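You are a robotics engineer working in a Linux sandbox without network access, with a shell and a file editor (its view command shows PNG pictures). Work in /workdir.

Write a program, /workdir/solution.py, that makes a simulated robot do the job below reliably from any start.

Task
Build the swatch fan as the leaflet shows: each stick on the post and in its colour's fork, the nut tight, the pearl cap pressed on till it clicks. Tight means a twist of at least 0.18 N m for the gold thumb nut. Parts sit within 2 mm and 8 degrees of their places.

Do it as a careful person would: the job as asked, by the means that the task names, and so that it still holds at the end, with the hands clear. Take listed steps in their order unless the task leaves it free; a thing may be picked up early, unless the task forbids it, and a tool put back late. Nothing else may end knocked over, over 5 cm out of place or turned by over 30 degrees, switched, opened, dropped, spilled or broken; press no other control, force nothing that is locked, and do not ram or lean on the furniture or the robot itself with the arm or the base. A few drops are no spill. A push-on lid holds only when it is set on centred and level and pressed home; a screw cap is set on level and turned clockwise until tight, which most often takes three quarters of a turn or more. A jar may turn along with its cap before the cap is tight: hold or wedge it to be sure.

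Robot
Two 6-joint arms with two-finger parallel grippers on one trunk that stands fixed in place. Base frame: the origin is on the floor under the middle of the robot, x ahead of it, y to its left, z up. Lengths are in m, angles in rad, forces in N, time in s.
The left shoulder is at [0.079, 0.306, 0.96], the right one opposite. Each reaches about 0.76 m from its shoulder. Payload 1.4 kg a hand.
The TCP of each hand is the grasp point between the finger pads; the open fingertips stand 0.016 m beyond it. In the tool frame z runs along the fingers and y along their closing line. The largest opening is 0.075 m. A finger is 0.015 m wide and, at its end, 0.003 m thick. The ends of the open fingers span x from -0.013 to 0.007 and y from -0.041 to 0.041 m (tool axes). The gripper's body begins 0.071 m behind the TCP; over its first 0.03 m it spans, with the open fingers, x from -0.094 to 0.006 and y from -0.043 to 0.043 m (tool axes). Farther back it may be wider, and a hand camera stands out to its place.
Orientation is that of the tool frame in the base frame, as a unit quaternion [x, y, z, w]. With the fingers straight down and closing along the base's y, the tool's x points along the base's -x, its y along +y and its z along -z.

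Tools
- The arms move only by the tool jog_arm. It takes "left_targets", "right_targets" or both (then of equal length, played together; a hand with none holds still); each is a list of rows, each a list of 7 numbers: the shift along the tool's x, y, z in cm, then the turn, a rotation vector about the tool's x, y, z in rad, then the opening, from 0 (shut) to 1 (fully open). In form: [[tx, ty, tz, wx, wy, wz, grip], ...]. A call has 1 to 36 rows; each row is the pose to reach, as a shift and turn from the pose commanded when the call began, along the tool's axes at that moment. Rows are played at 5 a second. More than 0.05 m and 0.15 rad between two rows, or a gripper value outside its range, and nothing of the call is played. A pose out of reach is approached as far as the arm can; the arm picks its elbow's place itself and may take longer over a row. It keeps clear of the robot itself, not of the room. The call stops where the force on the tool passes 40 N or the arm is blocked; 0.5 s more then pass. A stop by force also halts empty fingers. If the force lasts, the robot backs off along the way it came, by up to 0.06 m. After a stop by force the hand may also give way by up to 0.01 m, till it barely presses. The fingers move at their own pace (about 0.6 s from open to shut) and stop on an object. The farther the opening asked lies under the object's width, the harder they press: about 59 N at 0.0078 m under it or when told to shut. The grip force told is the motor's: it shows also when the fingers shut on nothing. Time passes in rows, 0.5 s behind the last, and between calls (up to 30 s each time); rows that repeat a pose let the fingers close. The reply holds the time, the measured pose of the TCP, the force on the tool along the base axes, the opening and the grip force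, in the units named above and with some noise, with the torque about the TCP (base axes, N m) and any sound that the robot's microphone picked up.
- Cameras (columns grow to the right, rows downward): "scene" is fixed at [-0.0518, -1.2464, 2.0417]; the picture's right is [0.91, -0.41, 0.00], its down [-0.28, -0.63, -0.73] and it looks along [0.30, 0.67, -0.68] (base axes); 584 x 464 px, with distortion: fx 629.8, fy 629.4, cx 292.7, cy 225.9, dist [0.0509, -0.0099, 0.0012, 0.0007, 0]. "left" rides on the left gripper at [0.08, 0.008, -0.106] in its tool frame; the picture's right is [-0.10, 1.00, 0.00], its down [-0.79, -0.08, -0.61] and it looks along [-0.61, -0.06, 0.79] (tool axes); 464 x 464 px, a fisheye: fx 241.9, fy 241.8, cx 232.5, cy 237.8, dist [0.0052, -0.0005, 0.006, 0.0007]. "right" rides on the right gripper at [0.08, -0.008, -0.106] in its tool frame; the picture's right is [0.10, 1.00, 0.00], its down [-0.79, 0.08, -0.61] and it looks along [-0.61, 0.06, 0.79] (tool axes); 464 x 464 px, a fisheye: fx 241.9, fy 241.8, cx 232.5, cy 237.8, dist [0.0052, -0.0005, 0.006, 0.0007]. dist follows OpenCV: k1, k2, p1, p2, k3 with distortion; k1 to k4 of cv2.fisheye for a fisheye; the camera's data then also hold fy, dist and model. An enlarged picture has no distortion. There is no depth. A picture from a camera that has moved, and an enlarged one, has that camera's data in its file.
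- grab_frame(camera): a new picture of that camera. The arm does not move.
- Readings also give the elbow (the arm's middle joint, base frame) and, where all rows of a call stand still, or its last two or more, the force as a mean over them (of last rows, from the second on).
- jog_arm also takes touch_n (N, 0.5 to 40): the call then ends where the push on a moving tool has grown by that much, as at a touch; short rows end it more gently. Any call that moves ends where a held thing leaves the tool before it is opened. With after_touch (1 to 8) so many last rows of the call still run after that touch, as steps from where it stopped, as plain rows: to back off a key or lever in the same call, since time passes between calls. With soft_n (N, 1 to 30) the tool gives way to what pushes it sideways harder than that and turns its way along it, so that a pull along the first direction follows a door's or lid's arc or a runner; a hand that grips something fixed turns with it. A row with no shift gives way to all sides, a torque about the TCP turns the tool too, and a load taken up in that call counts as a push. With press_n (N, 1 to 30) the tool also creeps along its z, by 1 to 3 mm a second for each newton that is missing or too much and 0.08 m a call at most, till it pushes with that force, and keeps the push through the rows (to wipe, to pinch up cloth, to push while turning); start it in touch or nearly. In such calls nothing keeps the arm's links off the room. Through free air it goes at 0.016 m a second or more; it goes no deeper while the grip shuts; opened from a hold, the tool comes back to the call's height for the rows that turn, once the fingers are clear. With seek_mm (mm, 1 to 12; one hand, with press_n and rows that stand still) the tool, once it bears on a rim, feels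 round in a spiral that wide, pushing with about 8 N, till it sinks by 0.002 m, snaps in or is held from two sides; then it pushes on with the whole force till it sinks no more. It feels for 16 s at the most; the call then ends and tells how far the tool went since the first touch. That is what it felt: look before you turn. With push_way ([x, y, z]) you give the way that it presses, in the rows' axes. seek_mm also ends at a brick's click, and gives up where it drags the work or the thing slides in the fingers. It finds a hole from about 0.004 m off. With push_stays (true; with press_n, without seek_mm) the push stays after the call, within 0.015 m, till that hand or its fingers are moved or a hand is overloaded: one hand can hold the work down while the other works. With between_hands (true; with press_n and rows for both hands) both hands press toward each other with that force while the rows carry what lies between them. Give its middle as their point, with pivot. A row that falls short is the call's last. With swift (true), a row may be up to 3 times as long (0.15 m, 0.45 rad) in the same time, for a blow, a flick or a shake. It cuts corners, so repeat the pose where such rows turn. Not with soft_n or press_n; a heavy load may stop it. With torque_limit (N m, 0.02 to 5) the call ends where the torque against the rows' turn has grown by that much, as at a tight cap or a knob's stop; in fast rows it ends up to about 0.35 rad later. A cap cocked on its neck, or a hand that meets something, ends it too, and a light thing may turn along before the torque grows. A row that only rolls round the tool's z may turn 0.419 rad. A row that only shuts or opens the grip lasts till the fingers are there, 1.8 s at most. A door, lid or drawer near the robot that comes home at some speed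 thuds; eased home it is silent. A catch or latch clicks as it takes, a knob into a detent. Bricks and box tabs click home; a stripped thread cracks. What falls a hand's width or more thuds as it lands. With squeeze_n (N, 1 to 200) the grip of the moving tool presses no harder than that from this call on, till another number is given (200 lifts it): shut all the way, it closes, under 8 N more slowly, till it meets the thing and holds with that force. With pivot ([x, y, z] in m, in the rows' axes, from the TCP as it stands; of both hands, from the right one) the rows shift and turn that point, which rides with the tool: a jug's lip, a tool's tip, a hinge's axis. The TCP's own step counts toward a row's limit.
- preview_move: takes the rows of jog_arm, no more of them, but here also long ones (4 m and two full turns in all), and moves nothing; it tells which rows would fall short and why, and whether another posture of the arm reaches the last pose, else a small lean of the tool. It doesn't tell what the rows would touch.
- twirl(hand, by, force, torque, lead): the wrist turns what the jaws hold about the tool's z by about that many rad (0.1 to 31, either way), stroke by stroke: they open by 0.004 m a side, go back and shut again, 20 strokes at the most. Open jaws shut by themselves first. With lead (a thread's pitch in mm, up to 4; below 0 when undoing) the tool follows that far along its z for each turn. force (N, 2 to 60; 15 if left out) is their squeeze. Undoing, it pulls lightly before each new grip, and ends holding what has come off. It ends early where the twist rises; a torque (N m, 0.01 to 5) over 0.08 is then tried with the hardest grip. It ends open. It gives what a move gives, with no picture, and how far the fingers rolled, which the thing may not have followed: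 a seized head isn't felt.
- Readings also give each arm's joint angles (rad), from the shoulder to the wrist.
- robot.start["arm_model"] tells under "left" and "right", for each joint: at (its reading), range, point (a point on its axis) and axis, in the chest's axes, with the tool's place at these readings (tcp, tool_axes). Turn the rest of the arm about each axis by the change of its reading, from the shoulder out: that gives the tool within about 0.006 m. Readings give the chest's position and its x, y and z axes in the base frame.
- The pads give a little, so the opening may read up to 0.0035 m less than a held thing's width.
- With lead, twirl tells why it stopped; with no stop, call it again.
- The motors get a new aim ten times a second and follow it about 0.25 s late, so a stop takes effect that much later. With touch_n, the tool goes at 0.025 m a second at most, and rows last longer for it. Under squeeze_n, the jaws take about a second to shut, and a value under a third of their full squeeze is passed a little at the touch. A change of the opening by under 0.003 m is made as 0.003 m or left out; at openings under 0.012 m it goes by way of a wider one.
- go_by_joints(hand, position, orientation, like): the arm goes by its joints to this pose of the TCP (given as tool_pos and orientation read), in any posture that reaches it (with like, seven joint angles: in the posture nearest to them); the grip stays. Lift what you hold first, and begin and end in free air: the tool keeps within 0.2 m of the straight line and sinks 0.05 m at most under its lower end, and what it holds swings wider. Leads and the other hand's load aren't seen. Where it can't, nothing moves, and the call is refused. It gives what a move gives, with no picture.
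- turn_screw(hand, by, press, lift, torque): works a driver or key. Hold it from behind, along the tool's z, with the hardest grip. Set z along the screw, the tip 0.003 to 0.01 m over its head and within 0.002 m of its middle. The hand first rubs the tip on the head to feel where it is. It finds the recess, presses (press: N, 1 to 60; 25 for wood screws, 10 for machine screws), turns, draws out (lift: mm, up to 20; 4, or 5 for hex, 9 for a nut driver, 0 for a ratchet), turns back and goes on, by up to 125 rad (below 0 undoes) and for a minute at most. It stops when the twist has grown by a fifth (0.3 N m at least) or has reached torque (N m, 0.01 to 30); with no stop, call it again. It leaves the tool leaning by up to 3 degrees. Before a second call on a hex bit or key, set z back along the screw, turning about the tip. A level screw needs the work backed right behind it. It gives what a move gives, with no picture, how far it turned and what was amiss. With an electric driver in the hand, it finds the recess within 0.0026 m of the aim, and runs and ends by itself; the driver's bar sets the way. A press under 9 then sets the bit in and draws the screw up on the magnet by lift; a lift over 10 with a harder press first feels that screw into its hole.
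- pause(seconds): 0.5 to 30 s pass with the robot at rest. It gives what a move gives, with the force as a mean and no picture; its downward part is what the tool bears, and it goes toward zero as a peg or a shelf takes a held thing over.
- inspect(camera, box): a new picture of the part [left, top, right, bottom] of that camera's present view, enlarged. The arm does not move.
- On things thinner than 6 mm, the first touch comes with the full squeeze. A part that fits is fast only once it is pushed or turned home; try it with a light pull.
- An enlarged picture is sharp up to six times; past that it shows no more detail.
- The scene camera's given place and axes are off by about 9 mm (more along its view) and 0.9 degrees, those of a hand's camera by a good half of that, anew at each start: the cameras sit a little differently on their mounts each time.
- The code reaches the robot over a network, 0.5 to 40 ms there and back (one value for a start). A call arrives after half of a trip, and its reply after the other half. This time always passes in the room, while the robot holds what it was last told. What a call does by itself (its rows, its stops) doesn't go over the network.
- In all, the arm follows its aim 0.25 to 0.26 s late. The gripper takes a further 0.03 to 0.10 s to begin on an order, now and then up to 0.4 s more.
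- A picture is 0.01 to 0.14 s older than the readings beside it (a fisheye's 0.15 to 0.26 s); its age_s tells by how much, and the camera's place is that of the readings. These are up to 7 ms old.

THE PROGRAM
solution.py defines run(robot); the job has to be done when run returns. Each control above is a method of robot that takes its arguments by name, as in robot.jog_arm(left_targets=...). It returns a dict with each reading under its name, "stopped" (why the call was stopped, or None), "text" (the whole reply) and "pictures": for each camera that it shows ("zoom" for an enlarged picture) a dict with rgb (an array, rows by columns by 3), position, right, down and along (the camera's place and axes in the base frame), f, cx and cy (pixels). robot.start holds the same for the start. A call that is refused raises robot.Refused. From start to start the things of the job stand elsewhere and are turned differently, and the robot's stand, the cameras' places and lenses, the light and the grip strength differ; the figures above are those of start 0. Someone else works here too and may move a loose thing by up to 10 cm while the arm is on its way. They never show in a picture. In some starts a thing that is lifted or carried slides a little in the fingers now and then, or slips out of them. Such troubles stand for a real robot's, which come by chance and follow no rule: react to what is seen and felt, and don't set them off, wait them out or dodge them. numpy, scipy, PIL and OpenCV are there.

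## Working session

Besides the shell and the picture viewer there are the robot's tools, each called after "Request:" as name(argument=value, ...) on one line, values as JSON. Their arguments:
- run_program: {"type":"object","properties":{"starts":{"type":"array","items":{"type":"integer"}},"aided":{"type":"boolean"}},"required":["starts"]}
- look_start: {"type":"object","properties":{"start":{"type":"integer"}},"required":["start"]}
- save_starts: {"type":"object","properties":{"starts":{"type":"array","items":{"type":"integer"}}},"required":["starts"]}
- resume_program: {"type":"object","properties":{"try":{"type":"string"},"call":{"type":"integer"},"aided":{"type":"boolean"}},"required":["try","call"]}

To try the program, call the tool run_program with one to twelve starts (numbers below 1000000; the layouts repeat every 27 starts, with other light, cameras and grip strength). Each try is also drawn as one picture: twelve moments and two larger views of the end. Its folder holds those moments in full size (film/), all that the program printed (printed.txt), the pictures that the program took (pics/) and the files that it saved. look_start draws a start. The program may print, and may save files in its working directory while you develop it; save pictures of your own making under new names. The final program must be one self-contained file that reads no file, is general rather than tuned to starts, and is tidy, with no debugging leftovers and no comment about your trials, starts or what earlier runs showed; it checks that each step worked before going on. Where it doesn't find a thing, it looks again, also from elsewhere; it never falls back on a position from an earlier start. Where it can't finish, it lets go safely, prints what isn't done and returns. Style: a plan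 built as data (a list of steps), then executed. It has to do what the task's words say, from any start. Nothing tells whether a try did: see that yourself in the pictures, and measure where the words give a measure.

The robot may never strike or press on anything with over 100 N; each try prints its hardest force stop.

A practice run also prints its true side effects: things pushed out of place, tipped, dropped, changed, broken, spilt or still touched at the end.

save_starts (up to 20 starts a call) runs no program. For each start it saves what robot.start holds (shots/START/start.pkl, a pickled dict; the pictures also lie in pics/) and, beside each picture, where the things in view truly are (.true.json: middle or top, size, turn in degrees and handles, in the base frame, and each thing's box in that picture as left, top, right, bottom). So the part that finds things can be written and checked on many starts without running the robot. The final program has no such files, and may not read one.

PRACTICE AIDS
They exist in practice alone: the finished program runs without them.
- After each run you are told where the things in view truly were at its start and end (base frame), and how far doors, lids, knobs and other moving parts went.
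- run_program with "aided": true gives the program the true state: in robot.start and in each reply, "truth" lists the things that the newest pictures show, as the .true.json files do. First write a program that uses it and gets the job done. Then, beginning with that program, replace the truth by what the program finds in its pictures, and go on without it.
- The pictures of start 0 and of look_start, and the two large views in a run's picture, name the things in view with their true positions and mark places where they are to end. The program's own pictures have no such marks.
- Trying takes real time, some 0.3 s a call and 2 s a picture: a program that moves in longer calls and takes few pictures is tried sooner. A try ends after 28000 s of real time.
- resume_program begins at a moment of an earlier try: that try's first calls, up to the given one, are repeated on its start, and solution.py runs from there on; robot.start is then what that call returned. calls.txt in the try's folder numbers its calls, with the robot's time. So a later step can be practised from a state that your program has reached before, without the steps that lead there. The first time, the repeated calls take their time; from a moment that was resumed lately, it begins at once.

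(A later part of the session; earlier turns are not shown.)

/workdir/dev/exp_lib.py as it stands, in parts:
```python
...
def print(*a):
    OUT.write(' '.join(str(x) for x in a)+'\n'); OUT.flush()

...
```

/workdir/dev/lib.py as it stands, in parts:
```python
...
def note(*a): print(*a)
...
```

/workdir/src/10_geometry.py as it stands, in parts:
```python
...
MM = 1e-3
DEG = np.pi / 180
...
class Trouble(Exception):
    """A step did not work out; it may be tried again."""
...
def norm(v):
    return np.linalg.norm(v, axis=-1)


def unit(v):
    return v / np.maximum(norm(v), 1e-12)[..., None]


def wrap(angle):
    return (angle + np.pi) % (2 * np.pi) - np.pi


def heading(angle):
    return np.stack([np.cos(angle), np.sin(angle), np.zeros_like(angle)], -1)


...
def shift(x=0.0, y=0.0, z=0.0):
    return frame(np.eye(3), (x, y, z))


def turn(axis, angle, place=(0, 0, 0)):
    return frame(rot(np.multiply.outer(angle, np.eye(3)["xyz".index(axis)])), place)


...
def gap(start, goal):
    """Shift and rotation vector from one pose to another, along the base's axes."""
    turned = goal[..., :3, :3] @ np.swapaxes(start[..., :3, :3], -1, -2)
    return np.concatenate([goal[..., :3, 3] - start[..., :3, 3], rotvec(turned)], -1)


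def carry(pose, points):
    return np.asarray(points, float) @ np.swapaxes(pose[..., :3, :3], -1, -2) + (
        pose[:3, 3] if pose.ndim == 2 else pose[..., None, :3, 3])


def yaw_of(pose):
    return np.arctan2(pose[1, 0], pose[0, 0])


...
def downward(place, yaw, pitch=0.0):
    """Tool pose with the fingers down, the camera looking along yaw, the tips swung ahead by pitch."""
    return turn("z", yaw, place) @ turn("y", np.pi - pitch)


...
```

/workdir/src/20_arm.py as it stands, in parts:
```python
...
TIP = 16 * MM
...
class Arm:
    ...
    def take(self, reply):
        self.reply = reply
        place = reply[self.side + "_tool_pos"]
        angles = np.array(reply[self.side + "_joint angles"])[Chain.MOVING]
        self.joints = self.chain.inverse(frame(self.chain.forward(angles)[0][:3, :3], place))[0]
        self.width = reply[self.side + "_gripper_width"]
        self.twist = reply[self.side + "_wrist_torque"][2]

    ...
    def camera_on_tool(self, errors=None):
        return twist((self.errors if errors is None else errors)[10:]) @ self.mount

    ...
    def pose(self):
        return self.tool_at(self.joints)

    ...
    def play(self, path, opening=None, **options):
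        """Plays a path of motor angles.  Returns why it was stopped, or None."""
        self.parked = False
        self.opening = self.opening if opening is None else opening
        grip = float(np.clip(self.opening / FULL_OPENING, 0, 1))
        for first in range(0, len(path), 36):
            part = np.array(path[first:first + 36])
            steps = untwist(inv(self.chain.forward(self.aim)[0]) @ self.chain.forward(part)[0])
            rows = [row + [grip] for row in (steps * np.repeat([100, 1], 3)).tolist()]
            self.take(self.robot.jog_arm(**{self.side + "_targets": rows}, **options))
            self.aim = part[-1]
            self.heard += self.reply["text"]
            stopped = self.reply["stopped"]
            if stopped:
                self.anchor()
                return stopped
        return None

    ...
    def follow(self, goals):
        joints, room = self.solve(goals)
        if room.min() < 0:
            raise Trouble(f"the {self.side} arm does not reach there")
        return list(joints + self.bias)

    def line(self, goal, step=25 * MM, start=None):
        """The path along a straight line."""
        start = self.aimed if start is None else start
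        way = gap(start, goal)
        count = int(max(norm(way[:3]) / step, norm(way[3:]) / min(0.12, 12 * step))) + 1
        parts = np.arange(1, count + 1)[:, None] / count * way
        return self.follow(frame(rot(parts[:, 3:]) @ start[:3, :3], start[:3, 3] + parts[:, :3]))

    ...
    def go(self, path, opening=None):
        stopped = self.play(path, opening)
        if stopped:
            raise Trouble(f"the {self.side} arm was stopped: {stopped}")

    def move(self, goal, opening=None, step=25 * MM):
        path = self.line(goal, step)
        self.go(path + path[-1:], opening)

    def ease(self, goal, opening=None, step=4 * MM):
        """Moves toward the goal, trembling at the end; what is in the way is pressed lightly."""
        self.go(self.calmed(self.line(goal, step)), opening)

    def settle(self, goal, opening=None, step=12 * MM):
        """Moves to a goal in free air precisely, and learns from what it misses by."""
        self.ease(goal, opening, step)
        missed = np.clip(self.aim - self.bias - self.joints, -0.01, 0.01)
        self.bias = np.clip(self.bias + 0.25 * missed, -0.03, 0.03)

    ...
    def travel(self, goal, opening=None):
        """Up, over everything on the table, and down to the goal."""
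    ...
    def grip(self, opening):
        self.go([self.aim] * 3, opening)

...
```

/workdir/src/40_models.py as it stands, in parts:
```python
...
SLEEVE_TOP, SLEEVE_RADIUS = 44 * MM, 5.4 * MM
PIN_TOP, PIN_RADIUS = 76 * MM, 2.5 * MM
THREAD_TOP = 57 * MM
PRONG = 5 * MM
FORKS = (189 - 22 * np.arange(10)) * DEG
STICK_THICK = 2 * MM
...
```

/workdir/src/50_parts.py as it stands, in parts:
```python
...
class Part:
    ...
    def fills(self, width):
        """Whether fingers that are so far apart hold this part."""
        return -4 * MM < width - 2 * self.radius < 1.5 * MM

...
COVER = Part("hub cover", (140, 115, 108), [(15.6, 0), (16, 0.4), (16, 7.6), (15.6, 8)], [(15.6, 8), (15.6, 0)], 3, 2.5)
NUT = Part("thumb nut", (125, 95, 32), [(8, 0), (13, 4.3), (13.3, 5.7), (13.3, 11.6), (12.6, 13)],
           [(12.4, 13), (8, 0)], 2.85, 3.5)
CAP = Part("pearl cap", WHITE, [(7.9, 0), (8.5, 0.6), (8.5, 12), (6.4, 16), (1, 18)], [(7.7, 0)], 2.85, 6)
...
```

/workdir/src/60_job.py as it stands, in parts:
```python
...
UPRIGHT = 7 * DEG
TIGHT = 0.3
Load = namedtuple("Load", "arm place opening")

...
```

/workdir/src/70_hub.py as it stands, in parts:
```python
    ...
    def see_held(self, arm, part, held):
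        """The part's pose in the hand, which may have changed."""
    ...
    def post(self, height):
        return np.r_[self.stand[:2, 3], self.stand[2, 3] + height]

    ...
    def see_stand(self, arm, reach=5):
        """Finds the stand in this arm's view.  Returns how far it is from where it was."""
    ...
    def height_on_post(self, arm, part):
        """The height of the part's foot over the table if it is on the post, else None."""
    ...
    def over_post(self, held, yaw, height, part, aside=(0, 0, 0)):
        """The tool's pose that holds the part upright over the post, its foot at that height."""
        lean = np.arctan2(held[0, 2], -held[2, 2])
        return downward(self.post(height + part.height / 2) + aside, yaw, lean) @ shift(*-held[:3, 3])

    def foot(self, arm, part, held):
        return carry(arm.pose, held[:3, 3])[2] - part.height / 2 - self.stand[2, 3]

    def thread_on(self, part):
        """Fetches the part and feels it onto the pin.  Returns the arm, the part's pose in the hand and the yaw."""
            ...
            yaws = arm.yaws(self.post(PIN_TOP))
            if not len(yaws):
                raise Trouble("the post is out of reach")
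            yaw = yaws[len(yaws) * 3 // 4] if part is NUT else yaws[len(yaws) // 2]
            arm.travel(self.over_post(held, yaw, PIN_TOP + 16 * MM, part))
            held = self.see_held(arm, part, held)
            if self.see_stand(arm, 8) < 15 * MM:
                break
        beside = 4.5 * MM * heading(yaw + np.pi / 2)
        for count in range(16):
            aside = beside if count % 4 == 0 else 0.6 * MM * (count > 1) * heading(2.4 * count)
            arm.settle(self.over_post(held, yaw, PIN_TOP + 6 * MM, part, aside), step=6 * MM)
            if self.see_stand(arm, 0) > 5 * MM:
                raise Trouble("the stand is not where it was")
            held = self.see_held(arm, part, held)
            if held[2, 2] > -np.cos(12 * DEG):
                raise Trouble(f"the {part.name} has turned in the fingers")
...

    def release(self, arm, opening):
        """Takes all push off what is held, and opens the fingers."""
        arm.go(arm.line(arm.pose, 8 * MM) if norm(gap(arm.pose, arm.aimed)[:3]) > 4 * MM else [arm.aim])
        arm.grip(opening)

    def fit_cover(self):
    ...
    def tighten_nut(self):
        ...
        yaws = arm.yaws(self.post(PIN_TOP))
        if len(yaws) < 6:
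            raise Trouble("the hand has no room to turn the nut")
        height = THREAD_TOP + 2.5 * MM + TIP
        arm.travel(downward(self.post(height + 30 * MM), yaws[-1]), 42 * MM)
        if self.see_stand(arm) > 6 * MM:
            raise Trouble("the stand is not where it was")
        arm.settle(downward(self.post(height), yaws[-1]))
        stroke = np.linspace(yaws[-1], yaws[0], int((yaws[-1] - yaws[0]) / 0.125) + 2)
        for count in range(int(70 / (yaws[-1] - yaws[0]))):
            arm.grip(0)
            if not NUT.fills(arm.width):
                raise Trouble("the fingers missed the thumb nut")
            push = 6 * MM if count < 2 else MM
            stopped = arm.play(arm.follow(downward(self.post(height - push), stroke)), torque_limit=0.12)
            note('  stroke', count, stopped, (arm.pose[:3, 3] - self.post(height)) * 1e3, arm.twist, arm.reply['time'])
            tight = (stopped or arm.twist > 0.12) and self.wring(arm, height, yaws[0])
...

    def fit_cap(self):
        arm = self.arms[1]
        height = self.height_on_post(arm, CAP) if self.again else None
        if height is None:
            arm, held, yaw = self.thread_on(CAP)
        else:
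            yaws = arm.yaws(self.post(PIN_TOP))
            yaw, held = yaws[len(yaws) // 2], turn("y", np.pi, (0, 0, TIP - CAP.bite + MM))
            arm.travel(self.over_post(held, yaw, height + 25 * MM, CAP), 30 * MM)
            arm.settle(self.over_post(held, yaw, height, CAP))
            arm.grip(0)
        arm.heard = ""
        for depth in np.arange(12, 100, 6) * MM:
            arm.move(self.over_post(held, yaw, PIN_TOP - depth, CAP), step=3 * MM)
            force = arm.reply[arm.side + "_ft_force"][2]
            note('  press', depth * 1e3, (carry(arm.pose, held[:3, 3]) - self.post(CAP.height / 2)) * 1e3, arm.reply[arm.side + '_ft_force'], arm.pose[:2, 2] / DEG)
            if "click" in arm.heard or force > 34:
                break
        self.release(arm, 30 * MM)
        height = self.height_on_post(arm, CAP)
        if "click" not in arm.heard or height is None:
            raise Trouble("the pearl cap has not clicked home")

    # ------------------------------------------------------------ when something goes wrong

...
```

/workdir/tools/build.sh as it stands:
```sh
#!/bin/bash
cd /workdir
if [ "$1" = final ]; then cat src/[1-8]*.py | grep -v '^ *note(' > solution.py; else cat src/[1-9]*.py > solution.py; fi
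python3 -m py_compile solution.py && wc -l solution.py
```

```bash
cd /workdir; cut -c1-260 runs/023_start6/out.txt | head -230
```

```text
[10/4] DONE look over the table
[13/6]   spot hub cover [ 370. -202.  750.] 0.9564 0.7296 True
[17/8]   measured hub cover [ 372.35 -200.5   750.86] tilt [1, 0] [np.float64(0.89), np.float64(0.9)]
[17/8]   grip right yaw -21 pitch 0 cost 1.253 footing [0.5] headroom 0.07436
[19/9]   at part 0.9535 [ -0.48  -0.68 -32.2 ] depth -0.03308
[21/10]   at part 0.9788 [ 1.65  1.35 -0.6 ] depth 0.768
[23/11]   at part 0.9663 [-0.49  0.35 -0.5 ] depth 0.4784
[24/11]   width 0.0303
[26/12]     held 1 [ 0.84  0.46 13.66] [-0.01  0.   -1.  ] was [ 0.66  0.   13.99]
[29/13]     held 1 [ 0.67  0.51 13.71] [-0.02 -0.01 -1.  ] was [ 0.64  0.49 13.93]
[30/14]     stand 0.83 [376.87   2.3  740.74] -70.96
[32/15]     stand 0.86 [377.08   2.66 741.18] -71.03
[33/16]     held 1 [ 0.8   0.52 13.92] [-0.01 -0.02 -1.  ] was [ 0.55  0.52 13.87]
[34/16]   try 0 [-3.02  3.04 -0.91] [-0.9, -1.6, 1.1]
[36/17]     stand 0.86 [377.48   2.31 740.89] -71.09
[37/18]     held 1 [ 0.88  0.3  13.47] [-0.01  0.01 -1.  ] was [ 1.38  0.43 13.09]
[38/18]   try 1 [-0.78 -0.51 -9.28] [-1.7, -1.1, 0.3]
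[44/19]     stand 0.87 [376.22   2.33 740.86] -71.5
[45/20]   on post hub cover 0.8668 height 44.2 [ 0.7  -0.11 43.59] 0.5143
[45/20] DONE put on the hub cover
[48/22]   spot thumb nut [ 374.  -262.   752.5] 0.9422 0.7338 True
[52/24]   measured thumb nut [ 369.9  -260.96  753.9 ] tilt [3, 1] [np.float64(0.89), np.float64(0.94)]
[52/24]   grip right yaw 42 pitch 0 cost 1.577 footing [0.61] headroom 0.0764
[54/25]   at part 0.8694 [  0.86   1.64 -31.66] depth -0.4457
[56/26]   at part 0.9459 [0.92 0.19 0.93] depth 0.2125
[57/26]   width 0.0241
[59/27]     held 0.9312 [-1.69  0.52 11.93] [ 0.03  0.01 -1.  ] was [-0.81  0.   11.57]
[62/28]     held 0.9205 [ 0.04  0.56 11.05] [-0.01  0.   -1.  ] was [-1.19  0.45 11.24]
[63/29]     stand 0.88 [377.94   2.82 741.27] -71.04
[65/30]     stand 0.88 [377.67   3.34 741.69] -71.1
[66/31]     held 0.9587 [-0.46  0.14 11.07] [ 0.01  0.02 -1.  ] was [-0.47  0.64 11.74]
[67/31]   try 0 [-3.93 -0.48 -0.59] [-1.4, -0.8, 1.5]
[69/32]     stand 0.9 [377.89   3.06 741.66] -71.13
[70/33]     held 0.9759 [-0.49  0.24 10.96] [ 0.01  0.01 -1.  ] was [-0.37  0.13 10.95]
[71/33]   try 1 [-0.8   0.18 -0.19] [-0.6, -0.5, 1.8]
[72/33]   circled [-0.39  0.1  -0.08]
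[74/34]     stand 0.88 [377.98   3.13 741.78] -71.11
[75/35]     held 0.9466 [-0.36  0.27 11.08] [ 0.01  0.02 -1.  ] was [-0.44  0.23 10.89]
[76/35]   try 2 [ 0.92  0.51 -0.24] [0.5, 0.6, 2.6]
[77/35]   circled [ 1.23  0.72 -0.14]
[79/36]     stand 0.89 [377.57   3.83 741.69] -71.05
[80/37]     held 0.8697 [-0.09  0.18 11.  ] [-0.01  0.01 -1.  ] was [-0.29  0.26 10.99]
[81/37]   try 3 [ 2.06  0.77 -0.  ] [0.0, 0.5, 2.7]
[82/37]   circled [ 2.17  0.98 -0.  ]
[84/38]     stand 0.88 [377.17   3.76 741.53] -71.02
[85/39]     held 0.9759 [-0.43  0.19 11.17] [ 0.01  0.02 -1.  ] was [-0.16  0.19 11.1 ]
[86/39]   try 4 [-3.19  0.19 -0.01] [-1.4, -0.9, 2.3]
[88/40]     stand 0.88 [377.24   3.45 741.78] -71.08
[89/41]     held 0.9594 [-0.52  0.21 11.  ] [ 0.01  0.02 -1.  ] was [-0.29  0.17 10.98]
[90/41]   try 5 [1.71 1.04 0.07] [-0.4, -1.0, 1.9]
[91/41]   circled [2.12 0.92 0.05]
[93/42]     stand 0.85 [377.71   3.05 741.61] -71.09
[94/43]     held 0.8866 [-0.07  0.28 10.72] [-0.01  0.01 -1.  ] was [-0.43  0.2  10.88]
[95/43]   try 6 [-0.16  1.42  0.33] [0.4, 0.5, 0.8]
[96/43]   circled [-0.15  1.33  0.15]
[98/44]     stand 0.9 [376.85   2.66 741.49] -71.07
[99/45]     held 0.8847 [-0.3   0.07 10.84] [-0.01  0.01 -1.  ] was [-0.26  0.31 10.99]
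[100/45]   try 7 [ 0.33 -0.59 -8.2 ] [-0.3, -0.5, -0.9]
[101/45]   nut at 57.04
[107/46]     stand 0.87 [376.6    2.04 740.83] -71.44
[108/47]   on post thumb nut 0.7726 height 56.3 [ 0.93  0.61 54.88] 0.6043
[108/47] DONE put on the thumb nut
[110/48]     stand 0.85 [376.62   2.02 740.87] -71.44
[111/49]   on post thumb nut 0.8392 height 56.17 [ 0.6   0.45 55.2 ] 0.6037
[113/50]     stand 0.89 [376.78   4.85 742.11] -70.82
[116/50]   stroke 0 None [ 0.5  -2.41  0.08] 0.06 748.2
[121/50]   stroke 1 None [ 0.23 -1.41 -0.14] 0.03 764.4
[126/50]   stroke 2 None [ 0.94 -3.66 -1.81] -0.02 782.5
[131/50]   stroke 3 None [ 0.73 -2.48 -0.36] 0.08 798.8
[136/50]   stroke 4 None [ 1.46 -2.86 -1.11] 0.03 817.2
[141/50]   stroke 5 None [ 0.03 -1.4  -0.05] 0.04 833.6
[146/50]   stroke 6 None [ 0.23 -2.29 -1.91] 0.02 851.2
[151/50]   stroke 7 None [ 0.11 -1.81 -1.15] 0.05 869.5
[156/50]    >> jog_arm stopped in row 32 (right hand): the torque grew by the amount asked; the commanded pose is now the measured one stopped in row 32 (right hand): the torque grew by the amount asked; the commanded pose is now the measured one
[157/50]   stroke 8 stopped in row 32 (right hand): the torque grew by the amount asked; the commanded pose is now the measured one [ 0.67 -1.96 -1.17] 0.02 886.8
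[158/50]     wring -55.94 1.774 0.06 [0.0, -0.6, 6.4] [ 0.83 -1.37 -1.73]
[159/50]     wring -58.81 1.659 0.1 [-0.5, -1.2, 3.6] [ 0.76 -1.62 -1.78]
[160/50]     wring -61.67 1.372 0.2 [1.1, -0.8, 3.2] [ 0.48 -1.49 -1.43]
[161/50]     wring -63.11 1.545 0.1 [0.3, 0.4, 4.9] [ 0.46 -1.37 -1.7 ]
[162/50]     wring -65.97 1.717 0.11 [-0.6, -0.6, 4.8] [ 0.31 -1.42 -1.77]
[163/50]     wring -68.84 2.003 0.14 [-0.4, -2.9, 5.4] [ 0.28 -1.47 -1.74]
[168/50]    >> jog_arm stopped in row 3 (right hand): the torque grew by the amount asked; the commanded pose is now the measured one stopped in row 3 (right hand): the torque grew by the amount asked; the commanded pose is now the measured one
[169/50]   stroke 9 stopped in row 3 (right hand): the torque grew by the amount asked; the commanded pose is now the measured one [ 0.38 -0.47  0.42] -0.01 903.7
[170/50]     wring 150.3 0.6867 0.09 [-1.2, -1.1, 4.2] [ 0.31 -0.32 -0.11]
[171/50]     wring 147.4 1.145 0.12 [-0.6, -0.6, 3.5] [ 0.28 -0.24 -0.17]
[172/50]     wring 144.5 1.145 0.07 [-1.0, 0.8, 3.2] [ 1.86 -1.44 -0.13]
[173/50]     wring 141.7 1.662 0.27 [-2.7, -3.8, 3.9] [ 0.94 -0.86 -0.8 ]
[174/50]     wring 140.2 1.719 0.16 [-0.7, 0.0, 4.5] [ 1.27 -0.99 -0.43]
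[175/50]     wring 137.4 2.062 0.2 [0.3, -0.1, 3.3] [ 1.12 -0.93 -0.48]
[176/50]     wring 135.9 2.235 0.21 [0.0, 0.5, 2.7] [ 1.26 -1.02 -0.5 ]
[177/50]     wring 134.5 2.065 0.23 [-0.2, -1.2, 3.5] [ 1.43 -1.11 -0.66]
[178/50]     wring 133.1 2.578 0.27 [1.9, -0.2, 3.6] [ 1.12 -0.76 -0.55]
[179/50]     wring 131.6 2.692 0.29 [1.2, -0.9, 2.3] [ 1.15 -1.08 -0.66]
[180/50]     wring 130.2 2.522 0.26 [-0.5, -1.4, 2.8] [ 1.3  -1.07 -0.8 ]
[181/50]     wring 128.8 2.808 0.31 [1.2, -1.4, 3.4] [ 0.92 -0.7  -0.72]
[186/51]     stand 0.88 [377.88   1.94 740.61] -72.11
[187/52]   on post thumb nut 0.7809 height 52.04 [-0.17  0.04 52.18] 0.2362
[187/52] DONE tighten the thumb nut
[190/54]   spot pearl cap [ 370. -324.  755.] 0.9969 0.675 True
[194/56]   measured pearl cap [ 368.17 -321.76  756.38] tilt [0, 1] [np.float64(0.97), np.float64(1.0)]
[194/56]   grip right yaw 91 pitch 0 cost 1.42 footing [0.56] headroom 0.07638
[196/57]   at part 1 [ -0.81   1.27 -32.93] depth 0.2997
[198/58]   at part 1 [-1.33 -0.57 -0.63] depth 0.95
[199/58]   width 0.016
[201/59]     held 1 [1.03 0.51 9.66] [-0.05  0.01 -1.  ] was [ 0.53  0.   10.63]
[204/60]     held 1 [1.08 0.36 9.67] [-0.05  0.01 -1.  ] was [ 0.43  0.6  10.49]
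[205/61]     stand 0.82 [377.39   3.53 740.9 ] -71.27
[207/62]     stand 0.84 [376.49   3.22 739.89] -71.25
[208/63]     held 1 [1.07 0.32 9.73] [-0.05  0.01 -1.  ] was [ 0.45  0.45 10.52]
[209/63]   try 0 [-2.44  3.47 -0.17] [-0.4, -1.1, 2.1]
[211/64]     stand 0.83 [377.54   3.98 741.25] -71.32
[212/65]     held 1 [0.76 0.2  9.51] [-0.04  0.01 -1.  ] was [ 0.6   0.39 10.38]
[213/65]   try 1 [ 0.3  -0.09 -7.04] [0.0, -0.8, 0.3]
[214/65]   press 12 [ 0.39  0.6  67.55] [0.0, 1.0, 1.1] [0.22 0.29]
[215/65]   press 18 [ 0.5   0.49 67.16] [0.0, 0.4, 3.3] [0.34 0.33]
[216/65]   press 24 [ 0.5   0.49 66.96] [0.2, 0.9, 5.9] [0.34 0.33]
[217/65]   press 30 [ 0.29  0.59 66.58] [0.5, 0.2, 7.1] [0.67 0.64]
[218/65]   press 36 [ 0.39  0.68 65.98] [-0.2, 1.1, 9.0] [0.67 0.64]
[219/65]    >> jog_arm  heard: snap
[219/65]   press 42 [ 0.07  0.68 64.79] [0.1, 0.3, 10.7] [0.59 0.64]
[220/65]   press 48 [-0.74  1.46 64.49] [1.9, 0.2, 16.3] [0.58 0.64]
[221/65]   press 54 [-0.13  0.67 64.39] [0.5, 1.2, 15.6] [0.54 0.6 ]
[222/65]   press 60 [ 0.17  0.48 64.  ] [-0.2, 1.2, 19.5] [0.63 0.68]
[223/65]   press 66 [-0.04  0.87 63.7 ] [0.8, 1.0, 20.9] [0.67 0.72]
[224/65]   press 72 [ 0.06  0.67 63.7 ] [0.3, 0.0, 21.6] [0.63 0.68]
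[225/65]   press 78 [ 0.06  0.67 63.3 ] [-0.9, 0.3, 23.5] [0.67 0.72]
[226/65]   press 84 [-1.05  1.55 63.01] [0.3, -0.6, 25.7] [0.71 0.76]
[227/65]   press 90 [-0.14  0.86 62.81] [-1.0, -1.3, 27.2] [0.75 0.8 ]
[228/65]   press 96 [-0.35  0.96 62.51] [-0.5, -1.3, 28.2] [0.79 0.84]
[233/66]     stand 0.86 [376.31   3.72 740.81] -71.67
[234/67]   on post pearl cap 1 height 66.94 [-0.7  -0.92 68.28] 0.1244
[234/67] TROUBLE the pearl cap has not clicked home
[238/69]     stand 0.87 [376.74   3.39 740.64] -71.71
[239/70]   on post pearl cap 0.9792 height 66.93 [-0.66 -0.81 68.17] 0.1055
[243/70]   press 12 [ 0.33  0.01 68.42] [-0.3, 0.5, 1.6] [ 0.21 -0.27]
[244/70]   press 18 [ 0.43  0.21 68.12] [1.8, 1.1, 4.6] [ 0.25 -0.23]
[245/70]   press 24 [ 0.02  0.1  67.64] [1.9, 2.4, 7.3] [ 0.34 -0.15]
[246/70]   press 30 [ 0.22 -0.09 67.63] [1.8, 2.1, 8.6] [ 0.3  -0.19]
[247/70]   press 36 [ 0.22 -0.1  67.34] [2.1, 3.1, 11.4] [ 0.37 -0.11]
[248/70]   press 42 [ 0.22 -0.19 67.15] [0.9, 2.2, 12.9] [0.54 0.05]
[249/70]   press 48 [ 0.22 -0.1  66.45] [1.6, 1.5, 15.6] [0.54 0.05]
[250/70]   press 54 [ 0.02  0.1  66.26] [0.6, 0.7, 17.9] [0.62 0.13]
[251/70]   press 60 [ 0.02  0.1  65.97] [0.8, 1.7, 19.0] [0.74 0.24]
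[252/70]   press 66 [ 0.22 -0.3  65.88] [0.2, 2.1, 19.4] [0.78 0.28]
[253/70]   press 72 [-0.39  0.39 65.68] [-0.2, -0.8, 21.6] [0.82 0.32]
[254/70]   press 78 [-0.19  0.19 65.29] [0.4, -0.3, 24.0] [0.91 0.4 ]
[255/70]   press 84 [-0.09  0.29 64.88] [-1.8, -0.3, 26.0] [0.82 0.32]
[256/70]   press 90 [-0.29  0.19 64.39] [-1.4, -1.0, 28.9] [0.87 0.36]
[257/70]   press 96 [-0.4   0.68 64.08] [-1.8, -1.6, 28.9] [0.86 0.36]
[262/71]     stand 0.87 [376.31   4.07 740.93] -71.7
[263/72]   on post pearl cap 1 height 66.89 [-0.71 -0.96 68.26] 0.1459
[263/72] TROUBLE the pearl cap has not clicked home
[269/74]     stand 0.87 [376.86   3.19 740.74] -71.73
[270/75]   on post pearl cap 0.9792 height 66.99 [-0.75 -0.71 68.22] 0.149
[274/75]   press 12 [-0.11 -0.8  67.16] [-0.9, -0.8, 0.6] [ 0.17 -0.3 ]
[275/75]   press 18 [-0.01 -0.5  66.86] [-0.3, 1.6, 3.8] [ 0.34 -0.15]
[276/75]   press 24 [-0.01 -0.31 66.35] [1.7, 1.4, 6.4] [ 0.25 -0.23]
[277/75]   press 30 [-0.12 -0.21 66.16] [0.6, 2.0, 8.6] [ 0.34 -0.15]
[278/75]   press 36 [-0.12 -0.21 65.86] [1.5, 2.2, 10.8] [ 0.38 -0.11]
[279/75]   press 42 [-0.52 -0.01 65.69] [0.1, 0.0, 12.7] [0.7 0.2]
[280/75]   press 48 [-0.62  0.09 65.39] [0.6, 1.2, 13.4] [0.7  0.21]
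[281/75]   press 54 [-0.72  0.18 65.  ] [-0.1, 0.2, 16.9] [0.74 0.25]
[282/75]   press 60 [-0.82  0.18 64.89] [-0.3, 1.1, 18.5] [0.66 0.17]
[283/75]   press 66 [-0.82  0.08 64.51] [0.2, -0.3, 19.1] [0.87 0.36]
[284/75]   press 72 [-0.83  0.08 64.11] [0.3, -0.4, 21.4] [0.79 0.29]
[285/75]   press 78 [-1.03  0.27 63.91] [-0.7, -0.6, 23.6] [0.83 0.32]
[286/75]   press 84 [-1.03  0.37 63.61] [-1.2, -0.7, 25.7] [0.78 0.28]
[287/75]   press 90 [-0.93  0.47 63.41] [-1.7, -1.6, 27.4] [0.87 0.36]
[288/75]   press 96 [-0.93  0.47 63.11] [-1.8, -1.5, 28.8] [0.83 0.32]
[293/76]     stand 0.87 [376.71   3.75 741.07] -71.7
[294/77]   on post pearl cap 0.9977 height 66.84 [-0.64 -0.71 67.95] 0.2244
[294/77] TROUBLE the pearl cap has not clicked home
[298/79]     stand 0.87 [377.21   3.42 740.5 ] -71.81
[299/80]   on post pearl cap 0.9583 height 66.85 [-0.55 -1.04 68.18] 0.1247
[303/80]   press 12 [-0.89 -0.43 66.31] [0.1, -0.9, 0.2] [ 0.18 -0.14]
[304/80]   press 18 [-0.89 -0.03 66.1 ] [-0.1, -0.1, 2.8] [ 0.22 -0.11]
[305/80]   press 24 [-1.19  0.07 65.81] [0.0, 0.8, 4.7] [0.34 0.01]
[306/80]   press 30 [-0.78 -0.33 65.72] [1.4, 1.1, 7.9] [0.38 0.05]
[307/80]   press 36 [-0.89 -0.23 65.42] [1.6, 1.3, 10.2] [0.38 0.05]
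[308/80]   press 42 [-0.58 -0.32 65.22] [1.2, 1.9, 12.9] [0.42 0.09]
[309/80]   press 48 [-0.79 -0.13 64.93] [1.5, 2.1, 14.3] [0.54 0.21]
[310/80]   press 54 [-0.79  0.07 64.53] [0.8, 2.4, 16.0] [0.66 0.32]
[311/80]   press 60 [-0.98  0.17 64.25] [-0.8, -0.7, 16.9] [0.87 0.52]
[312/80]   press 66 [-1.29  0.26 64.15] [-0.6, -0.6, 19.2] [0.79 0.45]
[313/80]   press 72 [-1.29  0.26 63.75] [-1.2, -0.1, 20.8] [0.79 0.44]
[314/80]   press 78 [-1.19  0.26 63.45] [-0.7, 0.1, 23.5] [0.79 0.45]
[315/80]   press 84 [-1.09  0.16 63.15] [-1.7, -0.3, 24.9] [0.79 0.45]
[316/80]   press 90 [-1.6   0.45 62.76] [-2.5, -1.6, 25.8] [0.79 0.44]
[317/80]   press 96 [-1.7   0.45 62.47] [-2.1, -2.1, 27.9] [0.95 0.6 ]
[322/81]     stand 0.85 [376.7    4.01 740.79] -71.67
[323/82]   on post pearl cap 0.9792 height 66.98 [-0.67 -0.75 68.16] 0.2258
[323/82] TROUBLE the pearl cap has not clicked home
[324/82] END real 3810 cpu 27.08
```

View /workdir/runs/023_start6/film.png

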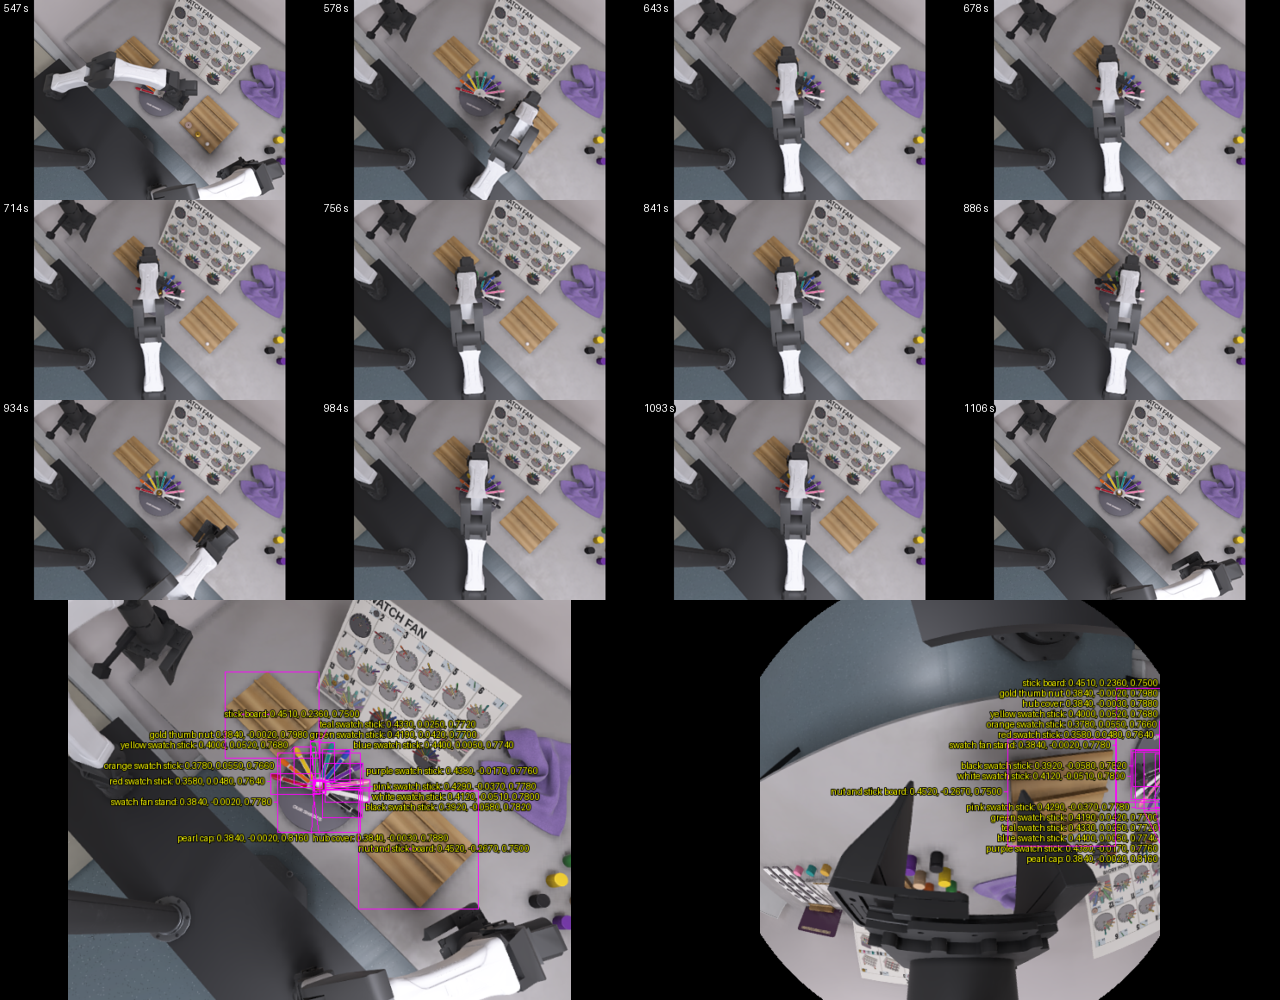

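```bash
cd /workdir; cat > dev/q1.py <<'E'
from lib import *
L=pickle.load(open('/workdir/runs/023_start6/log.pkl','rb'))
for i in list(range(113,126))+list(range(152,186)):
    n,kw,r=L[i]
    rows=kw.get('right_targets',[])
    print(i,n,len(rows),r['time'],r['right_joint angles'][6],r['right_wrist_torque'],r['right_ft_force'],r['right_gripper_width'],{k:v for k,v in kw.items() if 'targets' not in k and n=='jog_arm'}, [k for k in r if 'mean' in k])
print(L[181][2]['text']); print(L[219][2]['text']); print(L[219][2].keys())
E
cd dev; python3 q1.py
```

```text
Traceback (most recent call last):
  File "/workdir/dev/q1.py", line 6, in <module>
    print(i,n,len(rows),r['time'],r['right_joint angles'][6],r['right_wrist_torque'],r['right_ft_force'],r['right_gripper_width'],{k:v for k,v in kw.items() if 'targets' not in k and n=='jog_arm'}, [k for k in r if 'mean' in k])
                        ~^^^^^^^^
KeyError: 'time'
```

```bash
cd /workdir/dev; sed -i "s/^    rows=kw/    if 'time' not in r: continue\n    rows=kw/" q1.py; python3 q1.py
```

```text
114 jog_arm 12 739.7 -1.822 [0.03, -0.02, -0.04] [0.2, 0.9, -0.3] 0.0422 {} []
115 jog_arm 3 741.1 -1.822 [0.01, 0.03, 0.02] [0.6, -0.2, 0.6] 0.0248 {} ['left_mean force', 'right_mean force']
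116 jog_arm 33 748.2 1.888 [-0.09, 0.02, 0.06] [1.2, -0.3, 5.1] 0.0248 {'torque_limit': 0.12} []
117 jog_arm 1 749.0 1.885 [-0.03, -0.02, 0.03] [1.0, 0.9, 1.0] 0.0248 {} []
118 jog_arm 3 750.3 1.885 [-0.05, 0.0, 0.01] [0.4, 0.2, 0.5] 0.0418 {} ['left_mean force', 'right_mean force']
119 jog_arm 25 755.9 -1.822 [0.0, 0.01, 0.02] [-0.8, -0.2, -0.3] 0.0418 {'swift': True} []
120 jog_arm 3 757.2 -1.82 [0.02, -0.02, 0.01] [0.4, 0.0, 0.2] 0.0245 {} ['left_mean force', 'right_mean force']
121 jog_arm 33 764.4 1.883 [0.01, -0.11, 0.03] [0.3, -1.0, 3.7] 0.0241 {'torque_limit': 0.12} []
122 jog_arm 1 765.1 1.881 [0.01, -0.04, 0.03] [2.9, 1.0, 0.0] 0.0241 {} []
123 jog_arm 3 766.5 1.88 [-0.04, 0.03, 0.0] [0.1, 0.1, 1.4] 0.0422 {} ['left_mean force', 'right_mean force']
124 jog_arm 25 772.0 -1.819 [0.02, 0.02, -0.01] [-0.2, -0.1, -0.9] 0.0422 {'swift': True} []
125 jog_arm 3 773.4 -1.819 [0.0, -0.01, 0.02] [-0.2, 0.4, -0.4] 0.0248 {} ['left_mean force', 'right_mean force']
152 jog_arm 1 870.3 1.892 [0.03, -0.14, 0.05] [0.9, 0.0, 0.7] 0.0248 {} ['left_mean force', 'right_mean force']
153 jog_arm 3 871.6 1.895 [-0.02, -0.02, 0.01] [-0.4, -0.4, -0.5] 0.0418 {} ['left_mean force', 'right_mean force']
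154 jog_arm 26 877.4 -1.82 [-0.03, 0.01, 0.02] [0.6, 0.5, -0.2] 0.0418 {'swift': True} []
155 jog_arm 3 878.7 -1.822 [-0.07, 0.07, -0.01] [-0.2, 0.3, -0.1] 0.0241 {} ['left_mean force', 'right_mean force']
156 jog_arm 33 886.0 1.623 [-0.15, 0.16, -0.05] [0.3, 0.6, -0.6] 0.0241 {'torque_limit': 0.12} []
157 go_by_joints 0 886.8 1.625 [-0.13, 0.17, 0.02] [2.3, 1.9, 1.4] 0.0241 {} []
158 jog_arm 3 887.9 1.644 [0.08, -0.2, 0.06] [0.0, -0.6, 6.4] 0.0241 {} []
159 jog_arm 2 888.9 1.695 [0.11, -0.21, 0.1] [-0.5, -1.2, 3.6] 0.0241 {} []
160 jog_arm 2 889.8 1.751 [0.03, 0.02, 0.2] [1.1, -0.8, 3.2] 0.0241 {} []
161 jog_arm 2 890.8 1.773 [-0.13, 0.16, 0.1] [0.3, 0.4, 4.9] 0.0241 {} []
162 jog_arm 2 891.7 1.822 [0.06, -0.16, 0.11] [-0.6, -0.6, 4.8] 0.0241 {} []
163 jog_arm 2 892.6 1.869 [0.07, -0.14, 0.14] [-0.4, -2.9, 5.4] 0.0241 {} []
164 jog_arm 2 893.6 1.866 [0.08, -0.13, 0.03] [0.5, -0.5, 0.0] 0.0241 {} []
165 jog_arm 3 894.9 1.866 [-0.02, 0.02, 0.0] [0.0, -1.1, 0.3] 0.0422 {} ['left_mean force', 'right_mean force']
166 jog_arm 25 900.5 -1.819 [0.01, 0.02, 0.0] [-0.2, -0.1, 0.6] 0.0422 {'swift': True} []
167 jog_arm 3 901.8 -1.819 [-0.09, 0.0, -0.01] [0.4, 0.8, 0.4] 0.0248 {} ['left_mean force', 'right_mean force']
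168 jog_arm 33 902.9 -1.777 [0.16, -0.02, -0.09] [1.3, 0.3, 3.1] 0.0245 {'torque_limit': 0.12} []
169 go_by_joints 0 903.7 -1.775 [0.13, -0.08, -0.01] [-0.4, -1.0, 0.5] 0.0245 {} []
170 jog_arm 3 904.8 -1.737 [-0.04, 0.06, 0.09] [-1.2, -1.1, 4.2] 0.0241 {} []
171 jog_arm 2 905.8 -1.693 [0.02, 0.02, 0.12] [-0.6, -0.6, 3.5] 0.0241 {} []
172 jog_arm 2 906.7 -1.646 [0.05, 0.01, 0.07] [-1.0, 0.8, 3.2] 0.0241 {} []
173 jog_arm 2 907.7 -1.6 [0.2, -0.18, 0.27] [-2.7, -3.8, 3.9] 0.0241 {} []
174 jog_arm 2 908.6 -1.576 [-0.06, 0.14, 0.16] [-0.7, 0.0, 4.5] 0.0241 {} []
175 jog_arm 2 909.5 -1.532 [-0.13, 0.1, 0.2] [0.3, -0.1, 3.3] 0.0241 {} []
176 jog_arm 2 910.5 -1.51 [-0.08, 0.15, 0.21] [0.0, 0.5, 2.7] 0.0241 {} []
177 jog_arm 2 911.5 -1.484 [0.06, 0.0, 0.23] [-0.2, -1.2, 3.5] 0.0241 {} []
178 jog_arm 2 912.4 -1.466 [-0.13, 0.23, 0.27] [1.9, -0.2, 3.6] 0.0241 {} []
179 jog_arm 2 913.3 -1.445 [-0.18, 0.21, 0.29] [1.2, -0.9, 2.3] 0.0241 {} []
180 jog_arm 2 914.3 -1.417 [-0.03, 0.07, 0.26] [-0.5, -1.4, 2.8] 0.0241 {} []
181 jog_arm 2 915.2 -1.395 [-0.06, 0.18, 0.31] [1.2, -1.4, 3.4] 0.0241 {} []
182 jog_arm 2 916.2 -1.398 [0.2, -0.19, 0.09] [-2.7, -2.9, -0.6] 0.0241 {} []
183 jog_arm 3 918.0 -1.398 [-0.03, -0.01, -0.03] [-0.2, -0.4, -0.1] 0.0422 {} ['left_mean force', 'right_mean force']
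184 jog_arm 2 918.9 -1.4 [0.01, -0.01, 0.01] [0.0, -0.7, -0.2] 0.0422 {} []
185 jog_arm 14 922.3 0.058 [0.01, -0.02, 0.01] [-1.1, -1.7, -0.9] 0.0751 {} ['left_mean force', 'right_mean force']
time: 915.2
left_tool_pos: [0.2852, 0.4184, 0.929]
left_orientation: [-0.139, 0.99, -0.013, 0.033]
left_ft_force: [0.4, 0.7, 0.2]
left_wrist_torque: [0.0, 0.0, -0.01]
left_gripper_width: 0.0751
left_finger_force: 0.2
left_joint angles: [-0.48, 0.068, 0.0, 1.95, 1.072, 1.525, -0.199]
left_elbow: [0.0941, 0.318, 1.223]
right_tool_pos: [0.3834, 0.001, 0.8186]
right_orientation: [0.904, -0.427, 0.02, 0.006]
right_ft_force: [1.2, -1.4, 3.4]
right_wrist_torque: [-0.06, 0.18, 0.31]
right_gripper_width: 0.0241
right_finger_force: 50.0
right_joint angles: [0.864, 0.803, 0.0, 1.36, 0.981, 1.614, -1.395]
right_elbow: [0.196, -0.14, 1.144]
right joints allow a turn about the tool's z of: [3.491, -0.698]
chest position: [-0.0001, -0.0001, 0.9599]
chest axes: [[1.0, 0.0, 0.0], [0.0, 1.0, 0.0], [0.0, 0.0, 1.0]]
time: 970.6
left_tool_pos: [0.2852, 0.4185, 0.9291]
left_orientation: [-0.139, 0.99, -0.013, 0.033]
left_ft_force: [0.1, 0.6, 0.9]
left_wrist_torque: [0.01, 0.0, -0.02]
left_gripper_width: 0.0751
left_finger_force: 0.1
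left_joint angles: [-0.482, 0.07, 0.0, 1.948, 1.072, 1.524, -0.199]
left_elbow: [0.0941, 0.318, 1.223]
right_tool_pos: [0.3832, 0.0025, 0.8265]
right_orientation: [-0.352, 0.936, -0.01, 0.013]
right_ft_force: [0.1, 0.3, 10.7]
right_wrist_torque: [-0.02, 0.03, -0.02]
right_gripper_width: 0.016
right_finger_force: 50.2
right_joint angles: [0.759, 0.949, 0.0, 1.044, 1.133, 1.599, 0.038]
right_elbow: [0.2302, -0.138, 1.114]
right joints allow a turn about the tool's z of: [2.094, -2.094]
chest position: [-0.0002, -0.0001, 0.9599]
chest axes: [[1.0, 0.0, 0.0002], [0.0, 1.0, 0.0], [-0.0002, 0.0, 1.0]]
heard: snap
dict_keys(['stopped', 'text', 'time', 'left_tool_pos', 'left_orientation', 'left_ft_force', 'left_wrist_torque', 'left_gripper_width', 'left_finger_force', 'left_joint angles', 'left_elbow', 'right_tool_pos', 'right_orientation', 'right_ft_force', 'right_wrist_torque', 'right_gripper_width', 'right_finger_force', 'right_joint angles', 'right_elbow', "right joints allow a turn about the tool's z of", 'chest position', 'chest axes', 'heard', 'truth', 'pictures'])
```

```bash
cd /workdir; python3 - <<'E'
from tools.ed import sub
sub('20_arm.py',[('self.heard += self.reply["text"]','self.heard += str(self.reply.get("heard", ""))')])
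sub('60_job.py',[('TIGHT = 0.3\n','TIGHT = 0.24\n')])
sub('70_hub.py',[
(('        beside = 4.5 * MM * heading','    def release('),'''        for count in range(8):
            aside = 4.5 * MM * heading(yaw + np.pi / 2) * (count % 4 == 0)
            arm.settle(self.over_post(held, yaw, PIN_TOP + 6 * MM, part, aside), step=6 * MM)
            if self.see_stand(arm, 0) > 5 * MM:
                raise Trouble("the stand is not where it was")
            held = self.see_held(arm, part, held)
            if held[2, 2] > -np.cos(12 * DEG):
                raise Trouble(f"the {part.name} has turned in the fingers")
            if aside.any():
                arm.ease(self.over_post(held, yaw, PIN_TOP - 8 * MM, part, aside))
                over = np.clip(self.foot(arm, part, held)[2] - PIN_TOP, -4 * MM, 4 * MM)
                note('  touch', self.foot(arm, part, held) * 1e3)
                sight = unit(held[:3, 3] - arm.camera_on_tool()[:3, 3])
                held = shift(*sight / sight[2] * over) @ held
            elif self.feel(arm, part, held, yaw, count - 1):
                if self.see_stand(arm, 0) > 5 * MM:
                    raise Trouble("the stand is not where it was")
                self.load = None
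                return arm, held, yaw
        raise Trouble(f"the {part.name} does not go onto the pin")

    def feel(self, arm, part, held, yaw, tries):
        """Rubs the part lightly on the pin's top, wider with each try.  Tells if it sank onto the pin."""
        lead = np.zeros(3)
        for count in range(5):
            wanted = 0.35 * MM * np.sqrt(count * (1 + tries)) * heading(2.4 * (5 * tries + count))
            arm.ease(self.over_post(held, yaw, PIN_TOP - 7 * MM, part, wanted + lead))
            foot = self.foot(arm, part, held)
            note('  feel', tries, count, wanted * 1e3, foot * 1e3, arm.reply[arm.side + '_ft_force'])
            if foot[2] < PIN_TOP - 2.5 * MM:
                return True
            lead = np.clip(lead + 0.8 * (wanted - foot) * [1, 1, 0], -3 * MM, 3 * MM)
        return False

'''),
('''        return carry(arm.pose, held[:3, 3])[2] - part.height / 2 - self.stand[2, 3]
''','''        """Where the held part's underside is, from the foot of the post."""
        return carry(arm.pose, held[:3, 3]) - self.post(part.height / 2)
'''),
('''        arm.go(arm.line(arm.pose, 8 * MM) if norm(gap(arm.pose, arm.aimed)[:3]) > 4 * MM else [arm.aim])
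        arm.grip(opening)
''','''        if norm(gap(arm.pose, arm.aimed)[:3]) > 5 * MM:
            arm.go(arm.line(arm.pose, 8 * MM))
        arm.grip(opening)
'''),
(('        stroke = np.linspace(yaws[-1]','    def fit_cap('),'''        stroke = np.linspace(yaws[-1], yaws[0], int((yaws[-1] - yaws[0]) / 0.14) + 2)
        idle = [0.05]
        for count in range(int(70 / (yaws[-1] - yaws[0]))):
            arm.grip(0)
            if not NUT.fills(arm.width):
                raise Trouble("the fingers missed the thumb nut")
            push = 6 * MM if count < 2 else MM
            stopped = arm.play(arm.follow(downward(self.post(height - push), stroke)), torque_limit=0.12)
            note('  stroke', count, bool(stopped), (arm.pose[:3, 3] - self.post(height)) * 1e3, arm.twist, arm.reply['time'])
            if not stopped:
                idle.append(arm.twist)
            tight = stopped and self.wring(arm, height, stroke, np.clip(np.median(idle), 0.02, 0.12))
            self.release(arm, 42 * MM)
            if tight:
                break
            back = np.linspace(self.yaw_on(arm, stroke), stroke[0], 15)[1:]
            if arm.play(arm.follow(downward(self.post(height), np.r_[back, back[-1], back[-1]])), swift=True):
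                raise Trouble("the hand was stopped at the nut")
        else:
            raise Trouble("the thumb nut does not come tight")
        height = self.height_on_post(arm, NUT)
        if height is None or height > SLEEVE_TOP + COVER.height + 2 * MM:
            raise Trouble("the thumb nut has not come down on the cover")

    @staticmethod
    def yaw_on(arm, stroke):
        """The yaw that the upright hand is aimed at, counted as in the stroke."""
        return stroke.mean() + wrap(yaw_of(arm.aimed) + np.pi - stroke.mean())

    def wring(self, arm, height, stroke, friction):
        """Turns the gripped nut on in small steps, bearing down so that the stand stays.  Tells if it got tight."""
        yaw, twists = self.yaw_on(arm, stroke), [0, 0]
        while yaw > stroke[-1] and (len(twists) < 10 or np.median(twists[-5:]) > 0.05):
            yaw -= 0.05 if min(twists[-2:]) < 0.5 * TIGHT else 0.025
            push = min(10 + 2 * len(twists), 40) * MM
            arm.move(downward(self.post(height - push), yaw), step=6 * MM)
            twists.append(arm.twist - friction)
            note('    wring', yaw / DEG, (arm.aim - arm.bias - arm.joints)[5] / DEG, arm.twist, arm.reply[arm.side + '_ft_force'], (arm.pose[:3, 3] - self.post(height)) * 1e3)
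            if min(twists[-3:]) > TIGHT:
                return True
        return False

'''),
(('    def fit_cap(','    # ------------------------------------------------------------ when something'),'''    def clicked(self):
        return any(word in arm.heard for arm in self.arms for word in ("click", "snap"))

    def fit_cap(self):
        """Presses the cap on, a little harder at a time, until it is heard to click."""
        arm = self.arms[1]
        height = self.height_on_post(arm, CAP) if self.again else None
        if height is None:
            for each in self.arms:
                each.heard = ""
            arm, held, yaw = self.thread_on(CAP)
        else:
            yaws = arm.yaws(self.post(PIN_TOP))
            yaw, held = yaws[len(yaws) // 2], turn("y", np.pi, (0, 0, TIP - CAP.bite + MM))
            arm.travel(self.over_post(held, yaw, height + 25 * MM, CAP), 30 * MM)
            arm.settle(self.over_post(held, yaw, height, CAP))
            arm.grip(0)
        for depth in np.arange(20, 125, 12) * MM:
            home = self.clicked()
            arm.move(self.over_post(held, yaw, PIN_TOP - depth, CAP), step=5 * MM)
            note('  press', depth * 1e3, self.foot(arm, CAP, held) * 1e3, arm.reply[arm.side + '_ft_force'], arm.heard)
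            if home or arm.force[2] > 32:
                break
        self.release(arm, 30 * MM)
        height = self.height_on_post(arm, CAP)
        if not self.clicked() or height is None or height > CAP_SEAT + 1.5 * MM:
            raise Trouble("the pearl cap has not clicked home")

'''),
])
sub('20_arm.py',[('''        self.twist = reply''','''        self.force = np.array(reply[self.side + "_ft_force"])
        self.twist = reply''')])
sub('40_models.py',[('THREAD_TOP = 57 * MM\n','THREAD_TOP = 57 * MM\nCAP_SEAT = 67 * MM\n')])
E
grep -n "self.foot" src/70_hub.py; tools/build.sh; python3 -c "
import pickle
L=pickle.load(open('runs/023_start6/log.pkl','rb')); print(repr(L[219][2]['heard']), L[218][2].get('heard'))"
```

```text
262:                over = np.clip(self.foot(arm, part, held)[2] - PIN_TOP, -4 * MM, 4 * MM)
263:                note('  touch', self.foot(arm, part, held) * 1e3)
279:            foot = self.foot(arm, part, held)
308:            note('  nut at', self.foot(arm, NUT, held) * 1e3)
392:            note('  press', depth * 1e3, self.foot(arm, CAP, held) * 1e3, arm.reply[arm.side + '_ft_force'], arm.heard)
2127 solution.py
'snap' None
```

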